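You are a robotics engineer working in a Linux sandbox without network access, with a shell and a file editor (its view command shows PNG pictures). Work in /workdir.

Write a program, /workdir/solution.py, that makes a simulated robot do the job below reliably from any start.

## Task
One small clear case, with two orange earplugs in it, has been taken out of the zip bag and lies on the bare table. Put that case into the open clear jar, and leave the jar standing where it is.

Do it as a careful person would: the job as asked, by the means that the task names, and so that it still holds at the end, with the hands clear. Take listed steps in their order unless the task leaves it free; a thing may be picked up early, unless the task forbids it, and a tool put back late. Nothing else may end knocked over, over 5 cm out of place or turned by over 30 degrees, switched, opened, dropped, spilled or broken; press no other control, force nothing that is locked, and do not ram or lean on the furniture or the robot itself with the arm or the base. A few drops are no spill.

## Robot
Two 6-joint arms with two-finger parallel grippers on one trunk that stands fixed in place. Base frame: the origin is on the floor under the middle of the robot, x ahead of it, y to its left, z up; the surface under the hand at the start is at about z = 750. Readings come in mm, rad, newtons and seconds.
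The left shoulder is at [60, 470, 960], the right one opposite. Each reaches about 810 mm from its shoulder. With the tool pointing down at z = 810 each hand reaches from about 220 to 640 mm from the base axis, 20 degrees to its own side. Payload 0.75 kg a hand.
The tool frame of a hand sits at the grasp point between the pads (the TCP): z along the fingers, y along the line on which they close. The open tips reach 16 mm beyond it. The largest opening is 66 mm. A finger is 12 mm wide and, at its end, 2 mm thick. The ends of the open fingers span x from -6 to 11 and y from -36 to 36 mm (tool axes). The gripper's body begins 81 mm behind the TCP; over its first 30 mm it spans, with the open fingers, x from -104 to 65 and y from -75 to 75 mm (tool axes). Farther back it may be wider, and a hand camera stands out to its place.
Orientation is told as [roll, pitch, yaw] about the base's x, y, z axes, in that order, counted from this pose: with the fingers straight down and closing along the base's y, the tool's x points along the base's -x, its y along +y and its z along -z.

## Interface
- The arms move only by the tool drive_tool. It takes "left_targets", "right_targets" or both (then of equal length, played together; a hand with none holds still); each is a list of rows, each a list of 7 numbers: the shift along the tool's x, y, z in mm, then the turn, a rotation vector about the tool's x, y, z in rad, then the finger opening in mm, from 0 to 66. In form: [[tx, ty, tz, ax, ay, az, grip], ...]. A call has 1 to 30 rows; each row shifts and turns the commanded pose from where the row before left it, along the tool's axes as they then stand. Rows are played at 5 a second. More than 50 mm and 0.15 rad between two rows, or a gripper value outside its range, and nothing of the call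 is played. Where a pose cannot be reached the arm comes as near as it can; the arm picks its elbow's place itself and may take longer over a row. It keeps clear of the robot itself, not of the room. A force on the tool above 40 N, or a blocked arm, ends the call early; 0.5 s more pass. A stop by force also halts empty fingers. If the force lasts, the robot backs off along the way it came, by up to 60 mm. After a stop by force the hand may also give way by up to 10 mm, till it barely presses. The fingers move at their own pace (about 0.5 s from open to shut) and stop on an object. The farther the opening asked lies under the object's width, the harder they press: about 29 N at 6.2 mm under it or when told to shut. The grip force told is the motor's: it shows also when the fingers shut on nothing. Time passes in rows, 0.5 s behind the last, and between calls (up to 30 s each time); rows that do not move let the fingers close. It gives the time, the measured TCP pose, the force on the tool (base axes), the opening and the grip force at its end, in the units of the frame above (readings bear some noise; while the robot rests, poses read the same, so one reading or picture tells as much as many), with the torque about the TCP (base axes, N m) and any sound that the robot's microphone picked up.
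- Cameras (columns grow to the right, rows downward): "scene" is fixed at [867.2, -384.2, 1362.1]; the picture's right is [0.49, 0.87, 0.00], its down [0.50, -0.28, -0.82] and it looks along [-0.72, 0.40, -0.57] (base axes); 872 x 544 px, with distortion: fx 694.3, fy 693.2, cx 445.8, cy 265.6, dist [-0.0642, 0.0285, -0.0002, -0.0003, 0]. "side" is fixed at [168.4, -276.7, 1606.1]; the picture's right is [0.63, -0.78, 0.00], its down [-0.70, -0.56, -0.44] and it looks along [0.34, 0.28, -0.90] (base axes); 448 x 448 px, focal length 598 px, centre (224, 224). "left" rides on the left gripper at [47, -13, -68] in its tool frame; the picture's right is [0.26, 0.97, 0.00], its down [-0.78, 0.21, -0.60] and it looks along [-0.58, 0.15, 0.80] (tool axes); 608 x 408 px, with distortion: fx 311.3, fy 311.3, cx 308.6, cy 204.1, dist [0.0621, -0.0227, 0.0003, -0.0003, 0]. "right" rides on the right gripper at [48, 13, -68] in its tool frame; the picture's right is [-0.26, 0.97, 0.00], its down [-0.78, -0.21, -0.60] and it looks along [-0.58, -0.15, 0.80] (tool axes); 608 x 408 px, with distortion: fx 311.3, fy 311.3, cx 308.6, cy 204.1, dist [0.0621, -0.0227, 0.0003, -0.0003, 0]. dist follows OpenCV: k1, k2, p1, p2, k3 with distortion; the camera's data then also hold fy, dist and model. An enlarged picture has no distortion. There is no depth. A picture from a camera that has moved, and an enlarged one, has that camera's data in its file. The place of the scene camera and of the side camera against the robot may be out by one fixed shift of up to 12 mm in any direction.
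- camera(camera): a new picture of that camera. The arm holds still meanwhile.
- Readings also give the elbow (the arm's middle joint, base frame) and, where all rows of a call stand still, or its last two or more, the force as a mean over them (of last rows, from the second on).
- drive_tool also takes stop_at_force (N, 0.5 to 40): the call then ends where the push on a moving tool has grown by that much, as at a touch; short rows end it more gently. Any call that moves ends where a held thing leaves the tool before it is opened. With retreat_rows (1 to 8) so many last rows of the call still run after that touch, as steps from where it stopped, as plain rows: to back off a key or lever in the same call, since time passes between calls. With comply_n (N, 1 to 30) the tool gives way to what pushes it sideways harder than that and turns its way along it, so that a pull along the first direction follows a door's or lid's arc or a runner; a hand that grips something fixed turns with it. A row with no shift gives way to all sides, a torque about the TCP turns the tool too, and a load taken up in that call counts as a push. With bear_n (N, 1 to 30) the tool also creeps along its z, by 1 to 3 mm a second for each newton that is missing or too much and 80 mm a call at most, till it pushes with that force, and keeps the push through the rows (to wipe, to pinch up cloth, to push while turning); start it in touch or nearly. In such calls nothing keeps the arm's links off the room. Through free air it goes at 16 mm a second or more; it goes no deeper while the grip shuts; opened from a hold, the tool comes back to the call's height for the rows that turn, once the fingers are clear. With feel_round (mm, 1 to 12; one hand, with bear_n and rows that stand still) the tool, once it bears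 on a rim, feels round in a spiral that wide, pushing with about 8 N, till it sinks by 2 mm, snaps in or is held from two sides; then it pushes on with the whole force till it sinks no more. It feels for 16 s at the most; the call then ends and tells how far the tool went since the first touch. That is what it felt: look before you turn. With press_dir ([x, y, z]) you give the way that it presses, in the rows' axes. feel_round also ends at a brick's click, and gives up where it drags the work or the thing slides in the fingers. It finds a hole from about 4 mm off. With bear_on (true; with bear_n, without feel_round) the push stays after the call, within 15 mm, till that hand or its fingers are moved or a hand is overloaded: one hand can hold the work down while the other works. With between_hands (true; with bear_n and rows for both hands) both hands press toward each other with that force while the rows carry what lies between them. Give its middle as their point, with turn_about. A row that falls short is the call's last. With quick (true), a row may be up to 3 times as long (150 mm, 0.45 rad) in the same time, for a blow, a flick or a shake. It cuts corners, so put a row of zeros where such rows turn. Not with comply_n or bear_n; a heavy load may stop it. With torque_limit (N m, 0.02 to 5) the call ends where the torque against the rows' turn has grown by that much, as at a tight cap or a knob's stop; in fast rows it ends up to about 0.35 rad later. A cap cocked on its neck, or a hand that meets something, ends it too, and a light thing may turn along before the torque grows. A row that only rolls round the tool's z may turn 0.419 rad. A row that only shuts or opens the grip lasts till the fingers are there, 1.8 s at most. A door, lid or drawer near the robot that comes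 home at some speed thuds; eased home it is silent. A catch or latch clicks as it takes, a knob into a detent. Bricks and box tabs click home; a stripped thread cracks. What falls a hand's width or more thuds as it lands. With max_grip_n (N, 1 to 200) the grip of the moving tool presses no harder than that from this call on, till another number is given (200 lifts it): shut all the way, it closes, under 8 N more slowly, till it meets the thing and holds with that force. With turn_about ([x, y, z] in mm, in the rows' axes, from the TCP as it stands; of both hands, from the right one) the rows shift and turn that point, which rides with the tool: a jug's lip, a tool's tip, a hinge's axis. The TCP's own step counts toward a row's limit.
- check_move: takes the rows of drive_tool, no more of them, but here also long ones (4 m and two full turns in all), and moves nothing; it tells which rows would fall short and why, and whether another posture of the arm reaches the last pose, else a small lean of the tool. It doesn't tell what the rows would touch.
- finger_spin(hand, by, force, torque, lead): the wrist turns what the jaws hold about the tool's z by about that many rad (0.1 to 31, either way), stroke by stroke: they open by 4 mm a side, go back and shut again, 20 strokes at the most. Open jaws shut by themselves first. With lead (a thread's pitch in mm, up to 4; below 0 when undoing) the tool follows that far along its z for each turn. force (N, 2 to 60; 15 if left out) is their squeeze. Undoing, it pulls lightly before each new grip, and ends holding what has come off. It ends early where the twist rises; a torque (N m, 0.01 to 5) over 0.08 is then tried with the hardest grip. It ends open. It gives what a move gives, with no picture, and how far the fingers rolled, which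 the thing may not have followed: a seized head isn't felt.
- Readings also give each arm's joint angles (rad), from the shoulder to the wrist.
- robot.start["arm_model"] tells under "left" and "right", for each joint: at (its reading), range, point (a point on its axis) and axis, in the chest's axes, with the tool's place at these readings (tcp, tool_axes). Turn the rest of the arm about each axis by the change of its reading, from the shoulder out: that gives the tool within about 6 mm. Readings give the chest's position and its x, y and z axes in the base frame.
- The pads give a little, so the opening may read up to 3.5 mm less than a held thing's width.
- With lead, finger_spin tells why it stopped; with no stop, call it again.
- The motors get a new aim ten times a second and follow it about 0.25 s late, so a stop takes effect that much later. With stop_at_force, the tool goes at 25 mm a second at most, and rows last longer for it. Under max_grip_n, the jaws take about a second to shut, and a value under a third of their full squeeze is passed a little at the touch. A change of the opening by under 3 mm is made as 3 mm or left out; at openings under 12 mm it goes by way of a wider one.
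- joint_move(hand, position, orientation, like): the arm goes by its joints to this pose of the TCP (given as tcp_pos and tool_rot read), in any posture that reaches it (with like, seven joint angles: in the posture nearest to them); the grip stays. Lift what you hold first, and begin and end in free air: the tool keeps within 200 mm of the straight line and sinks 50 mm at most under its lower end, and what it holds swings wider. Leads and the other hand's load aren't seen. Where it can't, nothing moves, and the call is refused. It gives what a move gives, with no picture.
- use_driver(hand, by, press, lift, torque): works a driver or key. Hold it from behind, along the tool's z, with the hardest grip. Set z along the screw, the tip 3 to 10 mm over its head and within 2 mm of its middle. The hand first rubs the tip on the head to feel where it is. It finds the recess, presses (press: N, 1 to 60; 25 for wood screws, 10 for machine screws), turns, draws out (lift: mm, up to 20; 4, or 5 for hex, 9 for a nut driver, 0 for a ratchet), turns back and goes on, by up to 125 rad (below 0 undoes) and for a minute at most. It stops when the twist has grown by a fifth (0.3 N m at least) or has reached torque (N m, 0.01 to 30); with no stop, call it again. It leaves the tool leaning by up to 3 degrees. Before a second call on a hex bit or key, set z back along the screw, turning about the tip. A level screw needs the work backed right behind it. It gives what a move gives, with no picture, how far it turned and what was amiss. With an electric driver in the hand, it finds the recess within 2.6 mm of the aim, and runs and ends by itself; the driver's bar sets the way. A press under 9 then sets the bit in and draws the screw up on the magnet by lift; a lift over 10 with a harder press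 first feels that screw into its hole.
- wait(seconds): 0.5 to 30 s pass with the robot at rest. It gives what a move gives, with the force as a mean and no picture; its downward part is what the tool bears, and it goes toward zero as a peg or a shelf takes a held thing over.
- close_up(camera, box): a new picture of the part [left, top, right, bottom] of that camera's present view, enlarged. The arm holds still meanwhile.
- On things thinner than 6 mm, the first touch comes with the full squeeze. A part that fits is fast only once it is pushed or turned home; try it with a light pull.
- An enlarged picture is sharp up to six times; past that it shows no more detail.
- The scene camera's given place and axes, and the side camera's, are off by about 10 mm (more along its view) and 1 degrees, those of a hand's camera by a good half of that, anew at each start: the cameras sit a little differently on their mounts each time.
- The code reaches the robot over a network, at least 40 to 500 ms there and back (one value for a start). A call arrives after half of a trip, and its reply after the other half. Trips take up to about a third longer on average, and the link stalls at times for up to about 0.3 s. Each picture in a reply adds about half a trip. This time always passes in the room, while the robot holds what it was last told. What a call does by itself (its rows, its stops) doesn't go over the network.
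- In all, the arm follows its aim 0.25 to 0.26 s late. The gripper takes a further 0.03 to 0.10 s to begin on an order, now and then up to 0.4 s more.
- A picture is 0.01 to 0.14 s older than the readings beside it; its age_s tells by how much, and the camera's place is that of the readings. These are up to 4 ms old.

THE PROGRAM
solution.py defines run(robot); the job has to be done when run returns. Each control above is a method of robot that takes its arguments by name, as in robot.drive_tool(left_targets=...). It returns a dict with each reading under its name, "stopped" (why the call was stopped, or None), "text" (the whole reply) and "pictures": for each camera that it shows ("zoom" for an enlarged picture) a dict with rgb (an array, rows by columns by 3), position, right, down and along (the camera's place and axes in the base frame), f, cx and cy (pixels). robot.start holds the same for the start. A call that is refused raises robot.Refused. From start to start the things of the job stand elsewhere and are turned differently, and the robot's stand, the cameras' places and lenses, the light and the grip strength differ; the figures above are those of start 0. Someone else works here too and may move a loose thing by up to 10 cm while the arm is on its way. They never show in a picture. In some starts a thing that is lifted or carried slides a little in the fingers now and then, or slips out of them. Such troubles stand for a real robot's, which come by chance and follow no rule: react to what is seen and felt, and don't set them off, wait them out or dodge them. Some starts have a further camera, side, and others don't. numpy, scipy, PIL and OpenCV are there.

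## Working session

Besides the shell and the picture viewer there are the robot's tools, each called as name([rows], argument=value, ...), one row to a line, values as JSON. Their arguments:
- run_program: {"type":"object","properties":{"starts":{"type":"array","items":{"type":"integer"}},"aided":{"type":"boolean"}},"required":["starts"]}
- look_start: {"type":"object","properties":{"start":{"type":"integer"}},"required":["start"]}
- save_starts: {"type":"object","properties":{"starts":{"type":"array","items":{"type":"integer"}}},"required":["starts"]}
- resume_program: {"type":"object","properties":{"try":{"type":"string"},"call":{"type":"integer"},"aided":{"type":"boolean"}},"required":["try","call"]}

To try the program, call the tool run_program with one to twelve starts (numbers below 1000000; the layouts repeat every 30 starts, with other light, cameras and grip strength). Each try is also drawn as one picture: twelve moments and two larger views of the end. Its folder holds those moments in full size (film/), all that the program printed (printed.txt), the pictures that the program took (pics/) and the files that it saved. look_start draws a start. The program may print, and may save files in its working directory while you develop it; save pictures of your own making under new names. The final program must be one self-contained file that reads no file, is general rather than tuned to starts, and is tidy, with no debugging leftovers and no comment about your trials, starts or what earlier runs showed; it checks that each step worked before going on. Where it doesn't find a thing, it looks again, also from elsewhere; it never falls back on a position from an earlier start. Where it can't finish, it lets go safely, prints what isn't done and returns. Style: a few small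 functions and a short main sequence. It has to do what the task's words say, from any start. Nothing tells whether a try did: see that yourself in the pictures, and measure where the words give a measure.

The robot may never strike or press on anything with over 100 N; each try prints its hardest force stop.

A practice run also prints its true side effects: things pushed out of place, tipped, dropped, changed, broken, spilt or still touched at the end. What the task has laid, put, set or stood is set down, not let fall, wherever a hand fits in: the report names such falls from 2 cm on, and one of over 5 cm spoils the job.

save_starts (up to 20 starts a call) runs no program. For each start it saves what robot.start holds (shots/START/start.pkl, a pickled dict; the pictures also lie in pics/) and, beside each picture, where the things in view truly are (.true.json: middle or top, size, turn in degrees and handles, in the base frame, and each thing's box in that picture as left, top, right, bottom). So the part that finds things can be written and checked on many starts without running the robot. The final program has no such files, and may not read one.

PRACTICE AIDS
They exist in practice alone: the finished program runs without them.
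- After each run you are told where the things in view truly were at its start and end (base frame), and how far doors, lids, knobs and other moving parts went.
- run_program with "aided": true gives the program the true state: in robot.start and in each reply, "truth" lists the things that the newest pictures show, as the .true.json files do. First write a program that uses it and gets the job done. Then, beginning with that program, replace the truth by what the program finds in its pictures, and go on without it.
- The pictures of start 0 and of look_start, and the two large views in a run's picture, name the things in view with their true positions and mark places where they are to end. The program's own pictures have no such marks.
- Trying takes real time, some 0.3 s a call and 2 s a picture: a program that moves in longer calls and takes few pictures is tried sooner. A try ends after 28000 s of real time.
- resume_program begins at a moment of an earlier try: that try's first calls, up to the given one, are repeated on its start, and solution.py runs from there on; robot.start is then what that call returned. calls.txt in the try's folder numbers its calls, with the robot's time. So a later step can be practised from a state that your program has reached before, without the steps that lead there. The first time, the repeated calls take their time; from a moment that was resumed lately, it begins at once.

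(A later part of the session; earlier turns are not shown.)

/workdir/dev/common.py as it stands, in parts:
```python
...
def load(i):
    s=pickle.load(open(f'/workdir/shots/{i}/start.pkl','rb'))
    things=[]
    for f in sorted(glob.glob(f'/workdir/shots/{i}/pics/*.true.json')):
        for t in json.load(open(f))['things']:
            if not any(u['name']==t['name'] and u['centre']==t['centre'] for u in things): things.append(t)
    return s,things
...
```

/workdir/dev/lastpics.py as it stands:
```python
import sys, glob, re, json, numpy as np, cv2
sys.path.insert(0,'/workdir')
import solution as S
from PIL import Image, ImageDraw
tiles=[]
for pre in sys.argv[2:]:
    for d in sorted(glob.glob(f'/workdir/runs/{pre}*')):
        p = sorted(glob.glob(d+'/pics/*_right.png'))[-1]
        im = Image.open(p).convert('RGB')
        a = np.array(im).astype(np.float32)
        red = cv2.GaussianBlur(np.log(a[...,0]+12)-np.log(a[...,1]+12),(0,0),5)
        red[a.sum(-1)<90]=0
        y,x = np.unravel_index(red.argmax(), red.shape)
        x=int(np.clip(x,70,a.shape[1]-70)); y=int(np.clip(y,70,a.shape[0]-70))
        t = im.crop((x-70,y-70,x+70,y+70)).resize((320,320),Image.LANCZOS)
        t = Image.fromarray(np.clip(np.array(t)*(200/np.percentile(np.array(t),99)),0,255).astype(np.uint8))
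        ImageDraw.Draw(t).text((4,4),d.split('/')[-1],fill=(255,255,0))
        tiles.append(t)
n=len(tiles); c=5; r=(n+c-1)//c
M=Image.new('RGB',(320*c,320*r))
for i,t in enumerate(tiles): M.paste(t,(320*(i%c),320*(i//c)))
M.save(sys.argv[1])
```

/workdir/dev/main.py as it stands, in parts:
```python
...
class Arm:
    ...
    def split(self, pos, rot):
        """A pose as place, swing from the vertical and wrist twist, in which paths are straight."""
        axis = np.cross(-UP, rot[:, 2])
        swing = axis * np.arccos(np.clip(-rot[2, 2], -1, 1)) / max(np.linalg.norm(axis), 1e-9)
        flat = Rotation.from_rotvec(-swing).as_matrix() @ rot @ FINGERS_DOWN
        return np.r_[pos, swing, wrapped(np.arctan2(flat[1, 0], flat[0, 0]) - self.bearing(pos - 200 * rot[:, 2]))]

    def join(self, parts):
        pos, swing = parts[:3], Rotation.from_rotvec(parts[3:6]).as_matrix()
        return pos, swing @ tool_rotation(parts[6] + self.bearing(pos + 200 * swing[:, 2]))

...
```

run_program(starts=[660022,690023,720025,750027])

```text
start 660022: the program ran to its end; ended at 83 s after 41 calls; force stops 0; side effects: none; picture: runs/026_start660022/film.png
truly, at the start (base frame, mm): earplug case middle [437.0, -252.0, 755.0], turned -119.0 degrees; knobbed jar middle [505.0, -98.0, 800.0], turned -160.0 degrees; jar lid middle [350.0, 60.0, 772.0], turned 180.0 degrees; case lid middle [594.0, -63.0, 784.0], turned to -0.0 degrees (shut 0.0, open 170.0); case lid middle [437.0, -252.0, 765.0], turned to -0.0 degrees (shut 0.0, open 170.0); earplug middle [593.0, -56.0, 775.0], turned -177.0 degrees; earplug middle [595.0, -70.0, 775.0], turned 3.0 degrees; earplug middle [434.0, -259.0, 757.0], turned -26.0 degrees; earplug case middle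 [594.0, -63.0, 773.0], turned -90.0 degrees; case lid middle [596.0, -100.0, 784.0], turned to -0.0 degrees (shut 0.0, open 170.0); case lid middle [594.0, -59.0, 766.0], turned to -0.0 degrees (shut 0.0, open 170.0); earplug middle [586.0, -61.0, 758.0], turned -81.0 degrees; earplug middle [589.0, -102.0, 775.0], turned -80.0 degrees; earplug middle [439.0, -246.0, 757.0], turned 154.0 degrees; earplug case middle [596.0, -100.0, 773.0], turned -172.0 degrees; earplug case middle [594.0, -60.0, 756.0], turned -174.0 degrees
truly, at the end (base frame, mm): earplug case middle [506.0, -98.0, 757.0], turned -84.0 degrees; knobbed jar middle [505.0, -98.0, 800.0], turned -160.0 degrees; case lid middle [454.0, 372.0, 769.0], turned to -0.0 degrees (shut 0.0, open 170.0); case lid middle [453.0, 292.0, 769.0], turned to -0.0 degrees (shut 0.0, open 170.0); spare case middle [454.0, 372.0, 759.0], turned -83.0 degrees; spare case middle [453.0, 292.0, 759.0], turned -96.0 degrees; case lid middle [507.0, 368.0, 769.0], turned to -0.0 degrees (shut 0.0, open 170.0); sorting tray middle [480.0, 330.0, 761.0], turned -88.0 degrees; spare case middle [507.0, 368.0, 759.0], turned -92.0 degrees; case lid middle [505.0, 285.0, 769.0], turned to -0.0 degrees (shut 0.0, open 170.0); spare case middle [505.0, 285.0, 759.0], turned -87.0 degrees; spare zip bag middle [477.0, 603.0, 751.0]
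truly, parts that move: case lid turns from 0 (shut) to 170 (open) degrees: -0 at the start, -0 to -0 on the way, -0 at the end; case lid turns from 0 (shut) to 170 (open) degrees: -0 at the start, -0 to -0 on the way, -0 at the end; case lid turns from 0 (shut) to 170 (open) degrees: -0 at the start, -0 to -0 on the way, -0 at the end; case lid turns from 0 (shut) to 170 (open) degrees: -0 at the start, -0 to -0 on the way, -0 at the end; case lid turns from 0 (shut) to 170 (open) degrees: -0 at the start, -0 to -0 on the way, -0 at the end; case lid turns from 0 (shut) to 170 (open) degrees: -0 at the start, -0 to -0 on the way, -0 at the end; case lid turns from 0 (shut) to 170 (open) degrees: -0 at the start, -0 to -0 on the way, -0 at the end; case lid turns from 0 (shut) to 170 (open) degrees: -0 at the start, -0 to -0 on the way, -0 at the end
The case is in the jar.

start 690023: the program ran to its end; ended at 77 s after 40 calls; force stops 0; side effects: none; picture: runs/026_start690023/film.png
truly, at the start (base frame, mm): earplug case middle [416.0, -200.0, 755.0], turned 83.0 degrees; knobbed jar middle [505.0, -48.0, 800.0], turned -160.0 degrees; jar lid middle [350.0, 110.0, 772.0], turned 180.0 degrees; case lid middle [594.0, -13.0, 784.0], turned to -0.0 degrees (shut 0.0, open 170.0); earplug middle [593.0, -6.0, 775.0], turned -177.0 degrees; case lid middle [416.0, -200.0, 765.0], turned to -0.0 degrees (shut 0.0, open 170.0); earplug middle [595.0, -20.0, 775.0], turned 3.0 degrees; case lid middle [596.0, -50.0, 784.0], turned to -0.0 degrees (shut 0.0, open 170.0); earplug middle [416.0, -193.0, 757.0], turned 176.0 degrees; earplug middle [589.0, -52.0, 775.0], turned -80.0 degrees; earplug case middle [594.0, -13.0, 773.0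], turned -90.0 degrees; case lid middle [594.0, -9.0, 766.0], turned to -0.0 degrees (shut 0.0, open 170.0); earplug middle [586.0, -11.0, 758.0], turned -81.0 degrees; earplug case middle [596.0, -50.0, 773.0], turned -172.0 degrees; earplug middle [416.0, -207.0, 757.0], turned -4.0 degrees; earplug middle [602.0, -49.0, 775.0], turned 101.0 degrees
truly, at the end (base frame, mm): earplug case middle [507.0, -47.0, 757.0], turned 113.0 degrees; knobbed jar middle [505.0, -48.0, 800.0], turned -160.0 degrees; case lid middle [453.0, 342.0, 769.0], turned to -0.0 degrees (shut 0.0, open 170.0); case lid middle [454.0, 422.0, 769.0], turned to -0.0 degrees (shut 0.0, open 170.0); spare case middle [453.0, 342.0, 759.0], turned -96.0 degrees; spare case middle [454.0, 422.0, 759.0], turned -83.0 degrees; sorting tray middle [480.0, 380.0, 761.0], turned -88.0 degrees; case lid middle [505.0, 335.0, 769.0], turned to -0.0 degrees (shut 0.0, open 170.0); spare case middle [505.0, 335.0, 759.0], turned -87.0 degrees; jar lid middle [350.0, 110.0, 772.0], turned 180.0 degrees
truly, parts that move: case lid turns from 0 (shut) to 170 (open) degrees: -0 at the start, -0 to -0 on the way, -0 at the end; case lid turns from 0 (shut) to 170 (open) degrees: -0 at the start, -0 to -0 on the way, -0 at the end; case lid turns from 0 (shut) to 170 (open) degrees: -0 at the start, -0 to -0 on the way, -0 at the end; case lid turns from 0 (shut) to 170 (open) degrees: -0 at the start, -0 to -0 on the way, -0 at the end; case lid turns from 0 (shut) to 170 (open) degrees: -0 at the start, -0 to -0 on the way, -0 at the end; case lid turns from 0 (shut) to 170 (open) degrees: -0 at the start, -0 to -0 on the way, -0 at the end; case lid turns from 0 (shut) to 170 (open) degrees: -0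 at the start, -0 to -0 on the way, -0 at the end; case lid turns from 0 (shut) to 170 (open) degrees: -0 at the start, -0 to -0 on the way, -0 at the end
The case is in the jar.

start 720025: the program ran to its end; ended at 76 s after 41 calls; force stops 0; side effects: none; picture: runs/026_start720025/film.png
truly, at the start (base frame, mm): earplug case middle [429.0, -233.0, 755.0], turned 38.0 degrees; knobbed jar middle [505.0, -98.0, 800.0], turned -160.0 degrees; jar lid middle [350.0, 60.0, 772.0], turned 180.0 degrees; case lid middle [429.0, -233.0, 765.0], turned to -0.0 degrees (shut 0.0, open 170.0); earplug middle [424.0, -238.0, 757.0], turned -48.0 degrees; earplug middle [434.0, -228.0, 757.0], turned 131.0 degrees; case lid middle [594.0, -63.0, 784.0], turned to -0.0 degrees (shut 0.0, open 170.0); earplug middle [593.0, -56.0, 775.0], turned -177.0 degrees; earplug middle [595.0, -70.0, 775.0], turned 3.0 degrees; earplug case middle [594.0, -63.0, 773.0], turned -90.0 degrees; case lid middle [596.0, -100.0, 784.0], turned to -0.0 degrees (shut 0.0, open 170.0); earplug middle [589.0, -102.0, 775.0], turned -80.0 degrees; earplug middle [586.0, -61.0, 758.0], turned -81.0 degrees; case lid middle [594.0, -59.0, 766.0], turned to -0.0 degrees (shut 0.0, open 170.0); earplug case middle [596.0, -100.0, 773.0], turned -172.0 degrees; earplug middle [602.0, -99.0, 775.0], turned 101.0 degrees
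truly, at the end (base frame, mm): earplug case middle [501.0, -98.0, 757.0], turned -30.0 degrees; knobbed jar middle [505.0, -98.0, 800.0], turned -160.0 degrees; case lid middle [454.0, 372.0, 769.0], turned to -0.0 degrees (shut 0.0, open 170.0); spare case middle [454.0, 372.0, 759.0], turned -83.0 degrees; case lid middle [453.0, 292.0, 769.0], turned to -0.0 degrees (shut 0.0, open 170.0); spare case middle [453.0, 292.0, 759.0], turned -96.0 degrees; case lid middle [507.0, 368.0, 769.0], turned to -0.0 degrees (shut 0.0, open 170.0); sorting tray middle [480.0, 330.0, 761.0], turned -88.0 degrees; spare case middle [507.0, 368.0, 759.0], turned -92.0 degrees; case lid middle [505.0, 285.0, 769.0], turned to -0.0 degrees (shut 0.0, open 170.0); spare case middle [505.0, 285.0, 759.0], turned -87.0 degrees; spare zip bag middle [477.0, 603.0, 751.0]
truly, parts that move: case lid turns from 0 (shut) to 170 (open) degrees: -0 at the start, -0 to -0 on the way, -0 at the end; case lid turns from 0 (shut) to 170 (open) degrees: -0 at the start, -0 to -0 on the way, -0 at the end; case lid turns from 0 (shut) to 170 (open) degrees: -0 at the start, -0 to -0 on the way, -0 at the end; case lid turns from 0 (shut) to 170 (open) degrees: -0 at the start, -0 to -0 on the way, -0 at the end; case lid turns from 0 (shut) to 170 (open) degrees: -0 at the start, -0 to -0 on the way, -0 at the end; case lid turns from 0 (shut) to 170 (open) degrees: -0 at the start, -0 to -0 on the way, -0 at the end; case lid turns from 0 (shut) to 170 (open) degrees: -0 at the start, -0 to -0 on the way, -0 at the end; case lid turns from 0 (shut) to 170 (open) degrees: -0 at the start, -0 to -0 on the way, -0 at the end
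The case is in the jar.

start 750027: the program ran to its end; ended at 72 s after 40 calls; force stops 0; side effects: none; picture: runs/026_start750027/film.png
truly, at the start (base frame, mm): earplug case middle [373.0, -314.0, 755.0], turned 16.0 degrees; knobbed jar middle [505.0, -148.0, 800.0], turned -160.0 degrees; jar lid middle [350.0, 10.0, 772.0], turned 180.0 degrees; case lid middle [373.0, -314.0, 765.0], turned to -0.0 degrees (shut 0.0, open 170.0); case lid middle [453.0, 242.0, 769.0], turned to -0.0 degrees (shut 0.0, open 170.0); earplug middle [367.0, -317.0, 757.0], turned -71.0 degrees; earplug middle [379.0, -311.0, 757.0], turned 108.0 degrees; case lid middle [594.0, -113.0, 784.0], turned to -0.0 degrees (shut 0.0, open 170.0); earplug middle [593.0, -106.0, 775.0], turned -177.0 degrees; spare case middle [453.0, 242.0, 759.0], turned -96.0 degrees; earplug middle [595.0, -119.0, 775.0], turned 3.0 degrees; earplug case middle [594.0, -113.0, 773.0], turned -90.0 degrees; earplug middle [586.0, -111.0, 758.0], turned -81.0 degrees; case lid middle [594.0, -109.0, 766.0], turned to -0.0 degrees (shut 0.0, open 170.0); case lid middle [596.0, -150.0, 784.0], turned to -0.0 degrees (shut 0.0, open 170.0); earplug middle [589.0, -152.0, 775.0], turned -79.0 degrees
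truly, at the end (base frame, mm): earplug case middle [502.0, -148.0, 757.0], turned -33.0 degrees; knobbed jar middle [505.0, -148.0, 800.0], turned -160.0 degrees; case lid middle [454.0, 322.0, 769.0], turned to -0.0 degrees (shut 0.0, open 170.0); spare case middle [454.0, 322.0, 759.0], turned -83.0 degrees; case lid middle [453.0, 242.0, 769.0], turned to -0.0 degrees (shut 0.0, open 170.0); case lid middle [507.0, 318.0, 769.0], turned to -0.0 degrees (shut 0.0, open 170.0); spare case middle [453.0, 242.0, 759.0], turned -96.0 degrees; sorting tray middle [480.0, 280.0, 761.0], turned -88.0 degrees; spare case middle [507.0, 318.0, 759.0], turned -92.0 degrees; case lid middle [505.0, 235.0, 769.0], turned to -0.0 degrees (shut 0.0, open 170.0); spare case middle [505.0, 235.0, 759.0], turned -87.0 degrees; spare zip bag middle [477.0, 553.0, 751.0]; case lid middle [502.0, -148.0, 767.0], turned to -0.0 degrees (shut 0.0, open 170.0); earplug middle [497.0, -146.0, 759.0], turned -120.0 degrees; earplug middle [510.0, -152.0, 759.0], turned 60.0 degrees
truly, parts that move: case lid turns from 0 (shut) to 170 (open) degrees: -0 at the start, -0 to -0 on the way, -0 at the end; case lid turns from 0 (shut) to 170 (open) degrees: -0 at the start, -0 to -0 on the way, -0 at the end; case lid turns from 0 (shut) to 170 (open) degrees: -0 at the start, -0 to -0 on the way, -0 at the end; case lid turns from 0 (shut) to 170 (open) degrees: -0 at the start, -0 to -0 on the way, -0 at the end; case lid turns from 0 (shut) to 170 (open) degrees: -0 at the start, -0 to -0 on the way, -0 at the end; case lid turns from 0 (shut) to 170 (open) degrees: -0 at the start, -0 to -0 on the way, -0 at the end; case lid turns from 0 (shut) to 170 (open) degrees: -0 at the start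, -0 to -0 on the way, -0 at the end; case lid turns from 0 (shut) to 170 (open) degrees: -0 at the start, -0 to -0 on the way, -0 at the end
The case is in the jar.
```

```bash
cd /workdir/dev && python lastpics.py /workdir/dev/last026.png 025 026; md5sum ../solution.py ../runs/02[3-6]*/solution.py | cut -c1-32 | sort | uniq -c; grep -nE "open\(|truth|DBG|pickle|imread|start [0-9]" ../solution.py; grep -n "print" ../solution.py
```

```text
     31 13839b9df487f52164f3092597839e6b
668:    print('The case is in the jar.' if done else 'Not done: the case is not in the jar.')
```

View /workdir/dev/last026.png

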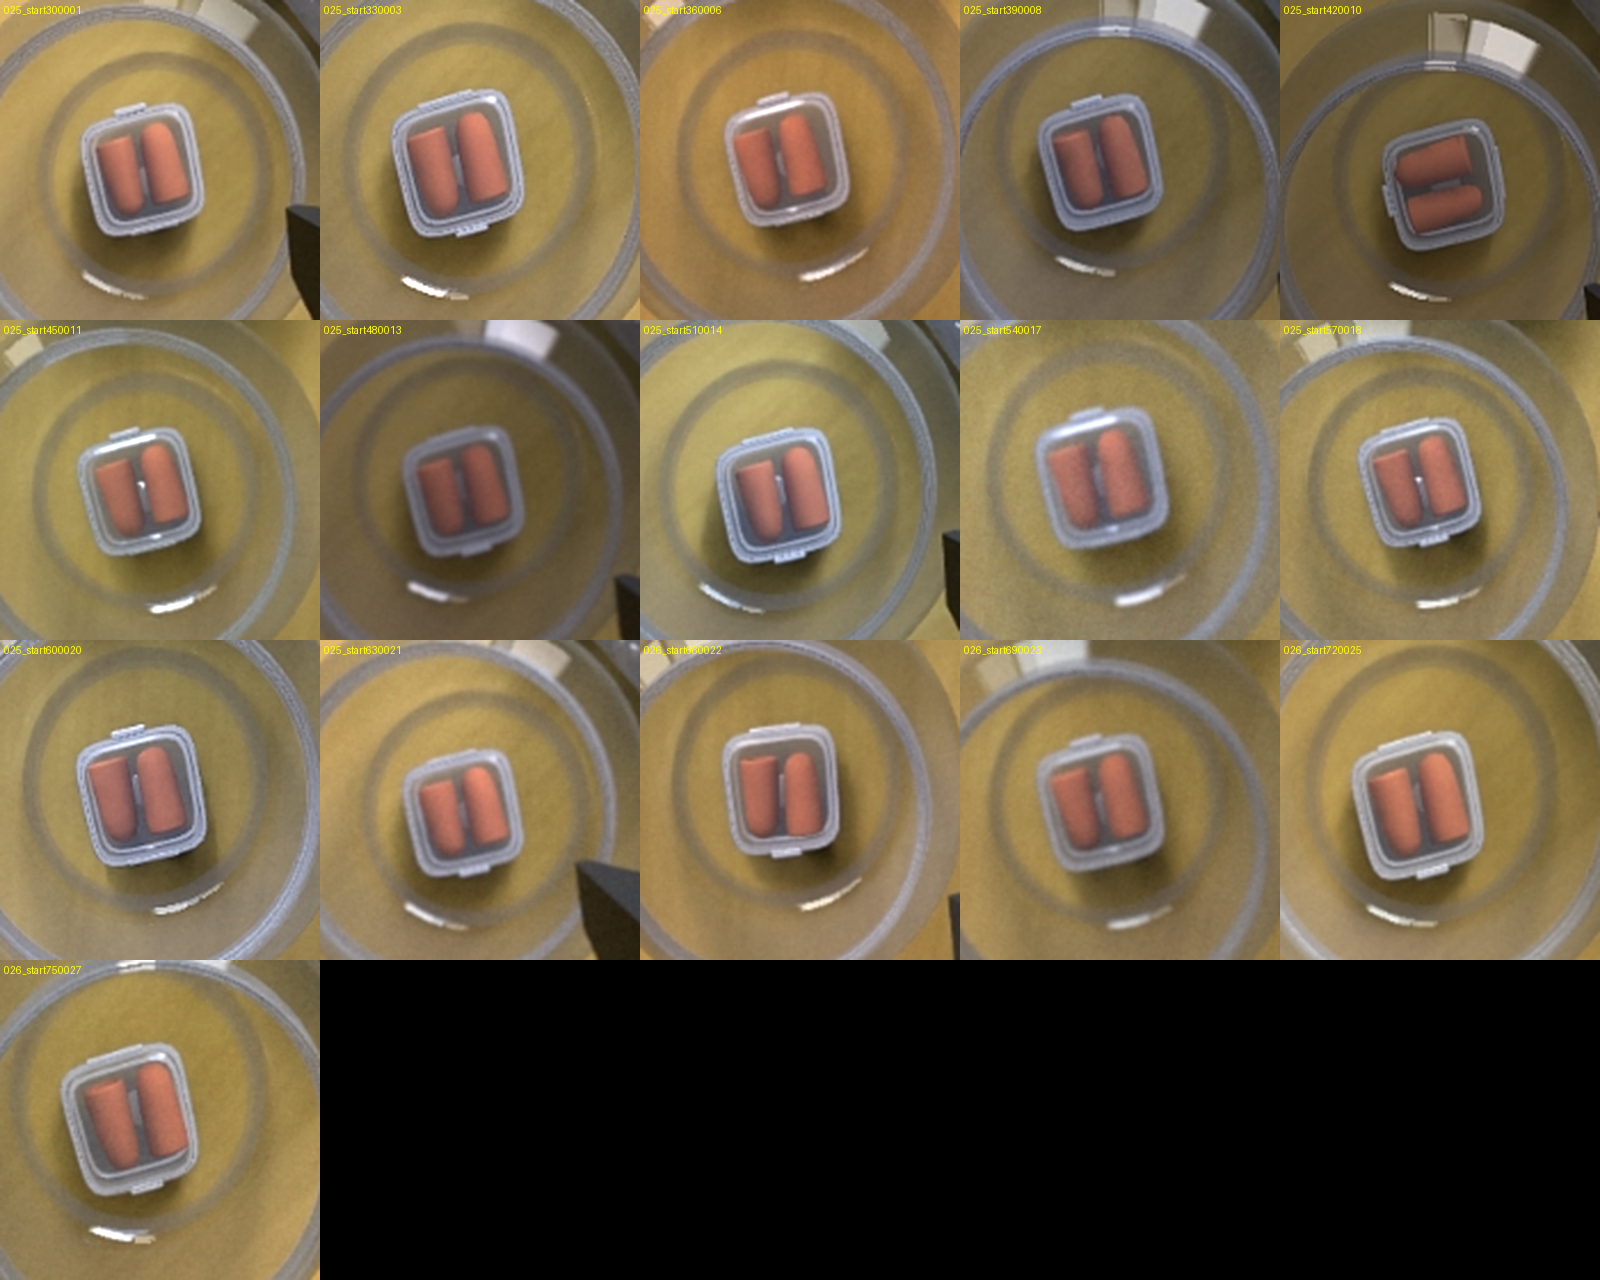

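```bash
cd /workdir/dev && python - <<'EOF'
import glob, json, numpy as np
from PIL import Image, ImageDraw
for d in sorted(glob.glob('/workdir/runs/02[3-6]*')):
    ps = sorted(glob.glob(d+'/pics/*_right.json'))[1:]
    print(d.split('/')[-1], len(ps), ' '.join('%d,%d,%d'%tuple(json.load(open(p))['position']) for p in ps))
rows=[sorted(glob.glob(f'/workdir/runs/{d}/pics/*_right.png'))[1:] for d in ['024_start8044','024_start8250','025_start420010']]
w,h=304,204
M=Image.new('RGB',(w*5,h*6))
for r,ps in enumerate(rows):
    for c,p in enumerate(ps[:10]):
        t=Image.open(p).convert('RGB').resize((w,h))
        t=Image.fromarray(np.clip(np.array(t)*1.4,0,255).astype(np.uint8))
        ImageDraw.Draw(t).text((4,4),p.split('runs/')[1].replace('/pics/',' '),fill=(255,255,0))
        M.paste(t,(w*(c%5),h*(2*r+c//5)))
M.save('long.png')
EOF
```

```text
023_start8019 8 383,-102,1008 392,-72,929 400,-64,887 504,-160,1019 511,-96,983 517,-40,969 516,-41,952 509,-45,1002
023_start8029 8 527,-263,999 532,-231,919 537,-211,881 648,-179,995 630,-123,969 604,-76,966 604,-77,943 596,-86,989
024_start8039 8 580,-213,1001 569,-181,924 555,-162,878 651,-179,982 633,-122,972 605,-75,968 605,-74,947 598,-84,994
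024_start8044 10 419,-242,1012 445,-227,922 463,-222,885 602,-129,1021 616,-133,1019 596,-101,993 567,-54,976 561,-58,967 561,-58,953 556,-66,1001
024_start8055 8 398,-126,1007 418,-128,919 435,-123,878 543,-177,1015 550,-116,977 560,-66,969 561,-66,949 553,-69,995
024_start8098 8 412,-258,1009 426,-251,924 434,-259,876 560,-203,1021 568,-162,980 577,-113,963 578,-113,946 572,-114,997
024_start8112 8 368,-85,1007 379,-81,927 391,-92,880 525,-154,1005 514,-111,976 522,-58,962 522,-58,941 519,-61,990
024_start8146 8 367,-117,1008 378,-126,925 388,-137,882 516,-241,1008 504,-209,982 519,-158,964 519,-157,946 510,-161,999
024_start8184 8 367,-84,1006 386,-51,924 401,-41,882 508,-164,1011 508,-101,984 514,-50,966 515,-51,949 506,-54,996
024_start8195 8 492,-230,1009 473,-207,922 463,-193,876 589,-149,1023 555,-129,978 526,-84,960 526,-84,944 522,-87,992
024_start8246 8 507,-191,1007 507,-172,919 508,-158,879 575,-107,1023 559,-76,979 523,-33,964 523,-33,943 519,-38,995
024_start8250 10 421,-208,1009 436,-206,921 422,-194,871 417,-186,872 584,-104,1023 554,-92,981 518,-40,967 522,-35,963 521,-35,946 517,-40,996
024_start8282 8 398,-229,1010 399,-222,925 405,-233,880 525,-152,1023 520,-106,979 526,-56,961 527,-56,945 520,-58,995
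024_start8317 8 398,-253,1008 424,-267,926 432,-276,879 520,-146,1021 520,-107,984 524,-61,968 525,-60,944 519,-63,994
025_start300001 8 437,-259,1010 441,-244,923 428,-233,877 592,-119,1023 556,-83,982 522,-37,963 522,-36,942 518,-40,993
025_start330003 8 477,-258,1007 482,-268,924 476,-261,877 592,-140,1024 557,-126,981 525,-83,961 525,-82,945 521,-86,996
025_start360006 8 366,-237,1008 382,-253,926 385,-266,880 521,-144,1020 515,-103,981 521,-52,965 521,-51,948 517,-53,998
025_start390008 8 462,-261,1007 473,-253,925 472,-251,880 587,-135,1022 556,-115,982 526,-73,961 525,-74,944 522,-76,999
025_start420010 9 455,-259,1006 490,-215,1010 494,-224,921 487,-212,871 588,-145,1021 558,-124,976 527,-77,958 527,-78,937 524,-79,986
025_start450011 8 358,-107,1009 376,-100,918 391,-97,878 524,-149,1024 516,-110,979 524,-61,967 523,-61,943 519,-65,994
025_start480013 8 414,-201,1007 400,-180,924 390,-171,877 601,-155,1021 555,-136,978 525,-88,957 524,-89,942 521,-91,991
025_start510014 8 373,-117,1010 398,-112,924 390,-101,873 570,-99,1023 561,-85,979 523,-41,963 523,-41,944 520,-45,993
025_start540017 8 376,-182,1008 395,-197,927 403,-208,881 515,-182,1021 515,-156,981 521,-104,963 521,-103,942 514,-106,993
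025_start570018 8 433,-238,1005 451,-240,923 458,-255,876 520,-140,1019 523,-104,980 529,-55,961 529,-55,939 525,-58,987
025_start600020 8 361,-212,1009 384,-202,927 391,-210,881 520,-149,1024 521,-108,981 527,-55,963 526,-55,946 522,-59,994
025_start630021 8 433,-197,1009 447,-180,919 451,-169,877 586,-102,1023 554,-96,984 519,-47,963 520,-46,946 514,-51,996
026_start660022 8 449,-280,1006 462,-291,923 462,-290,872 548,-192,1023 521,-161,976 534,-109,959 534,-109,941 531,-110,994
026_start690023 8 401,-228,1009 423,-211,927 426,-216,878 524,-151,1023 529,-103,982 532,-49,959 533,-49,943 529,-51,990
026_start720025 8 421,-214,1006 430,-210,925 421,-207,877 592,-140,1022 553,-125,981 524,-81,959 523,-82,942 521,-83,996
026_start750027 8 370,-280,1006 370,-278,920 372,-278,874 598,-185,1019 557,-168,978 532,-126,955 532,-126,938 530,-127,988
```

View /workdir/dev/long.png

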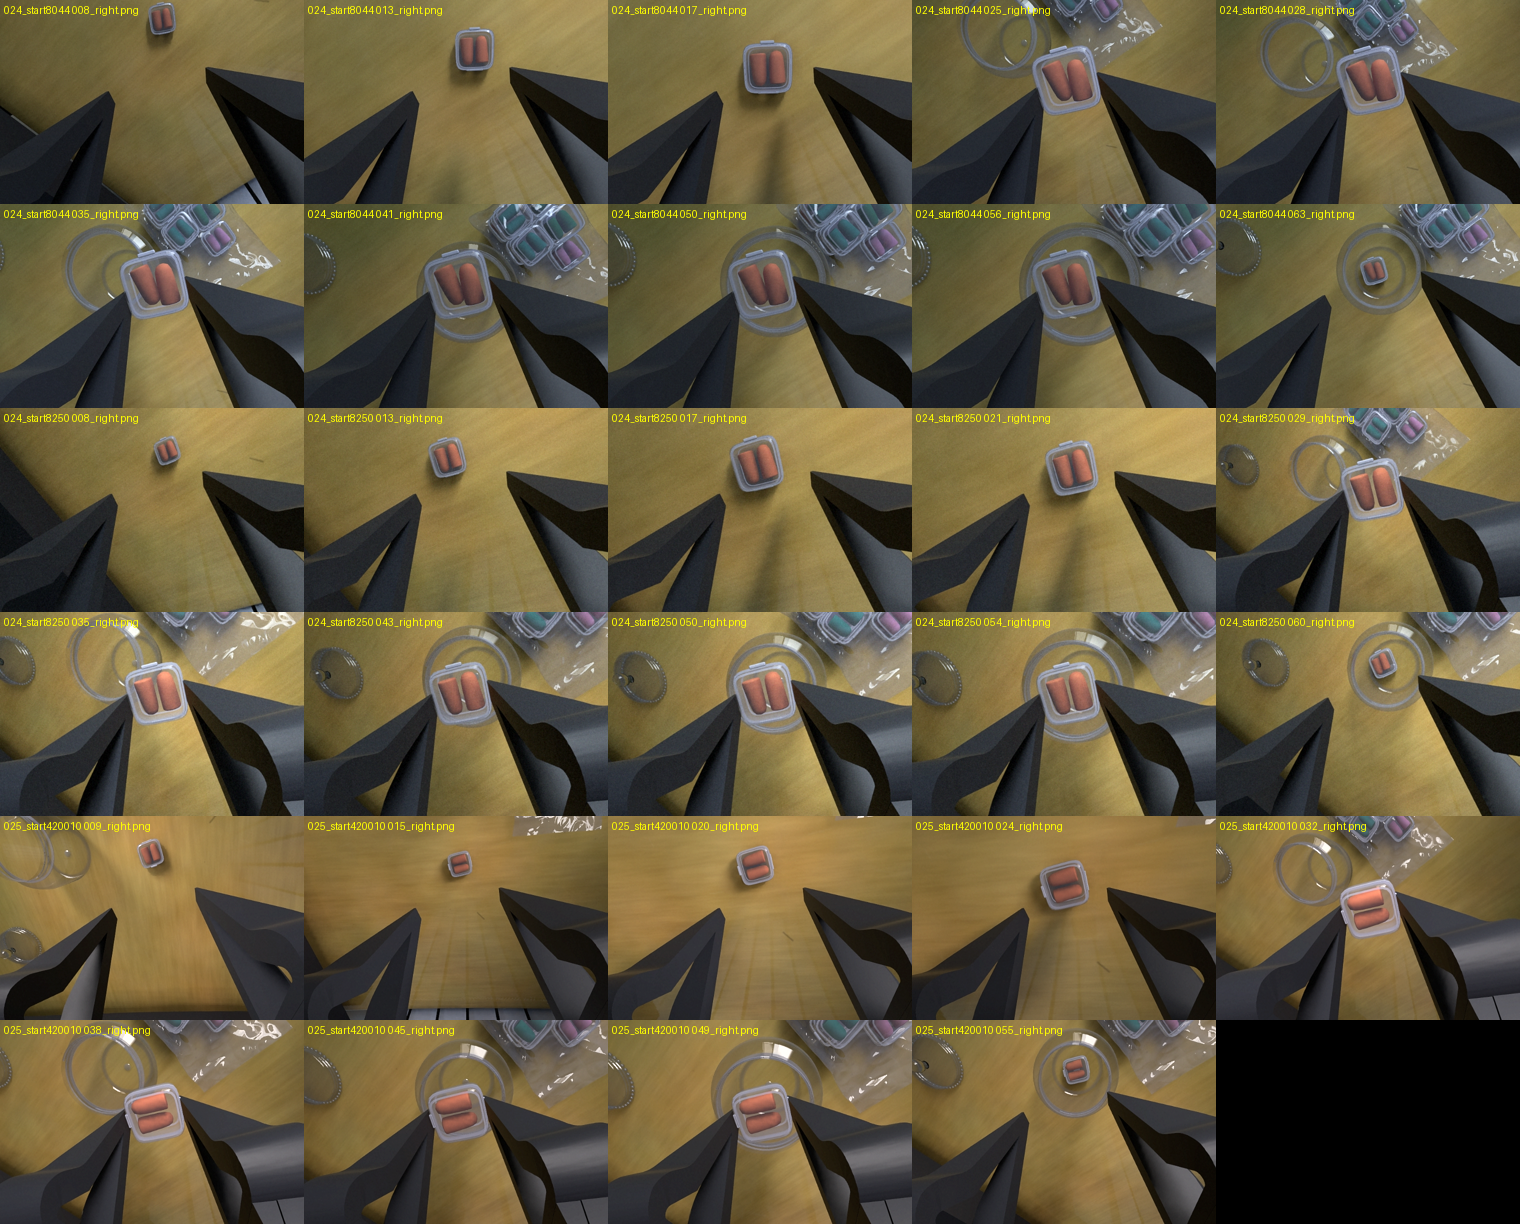

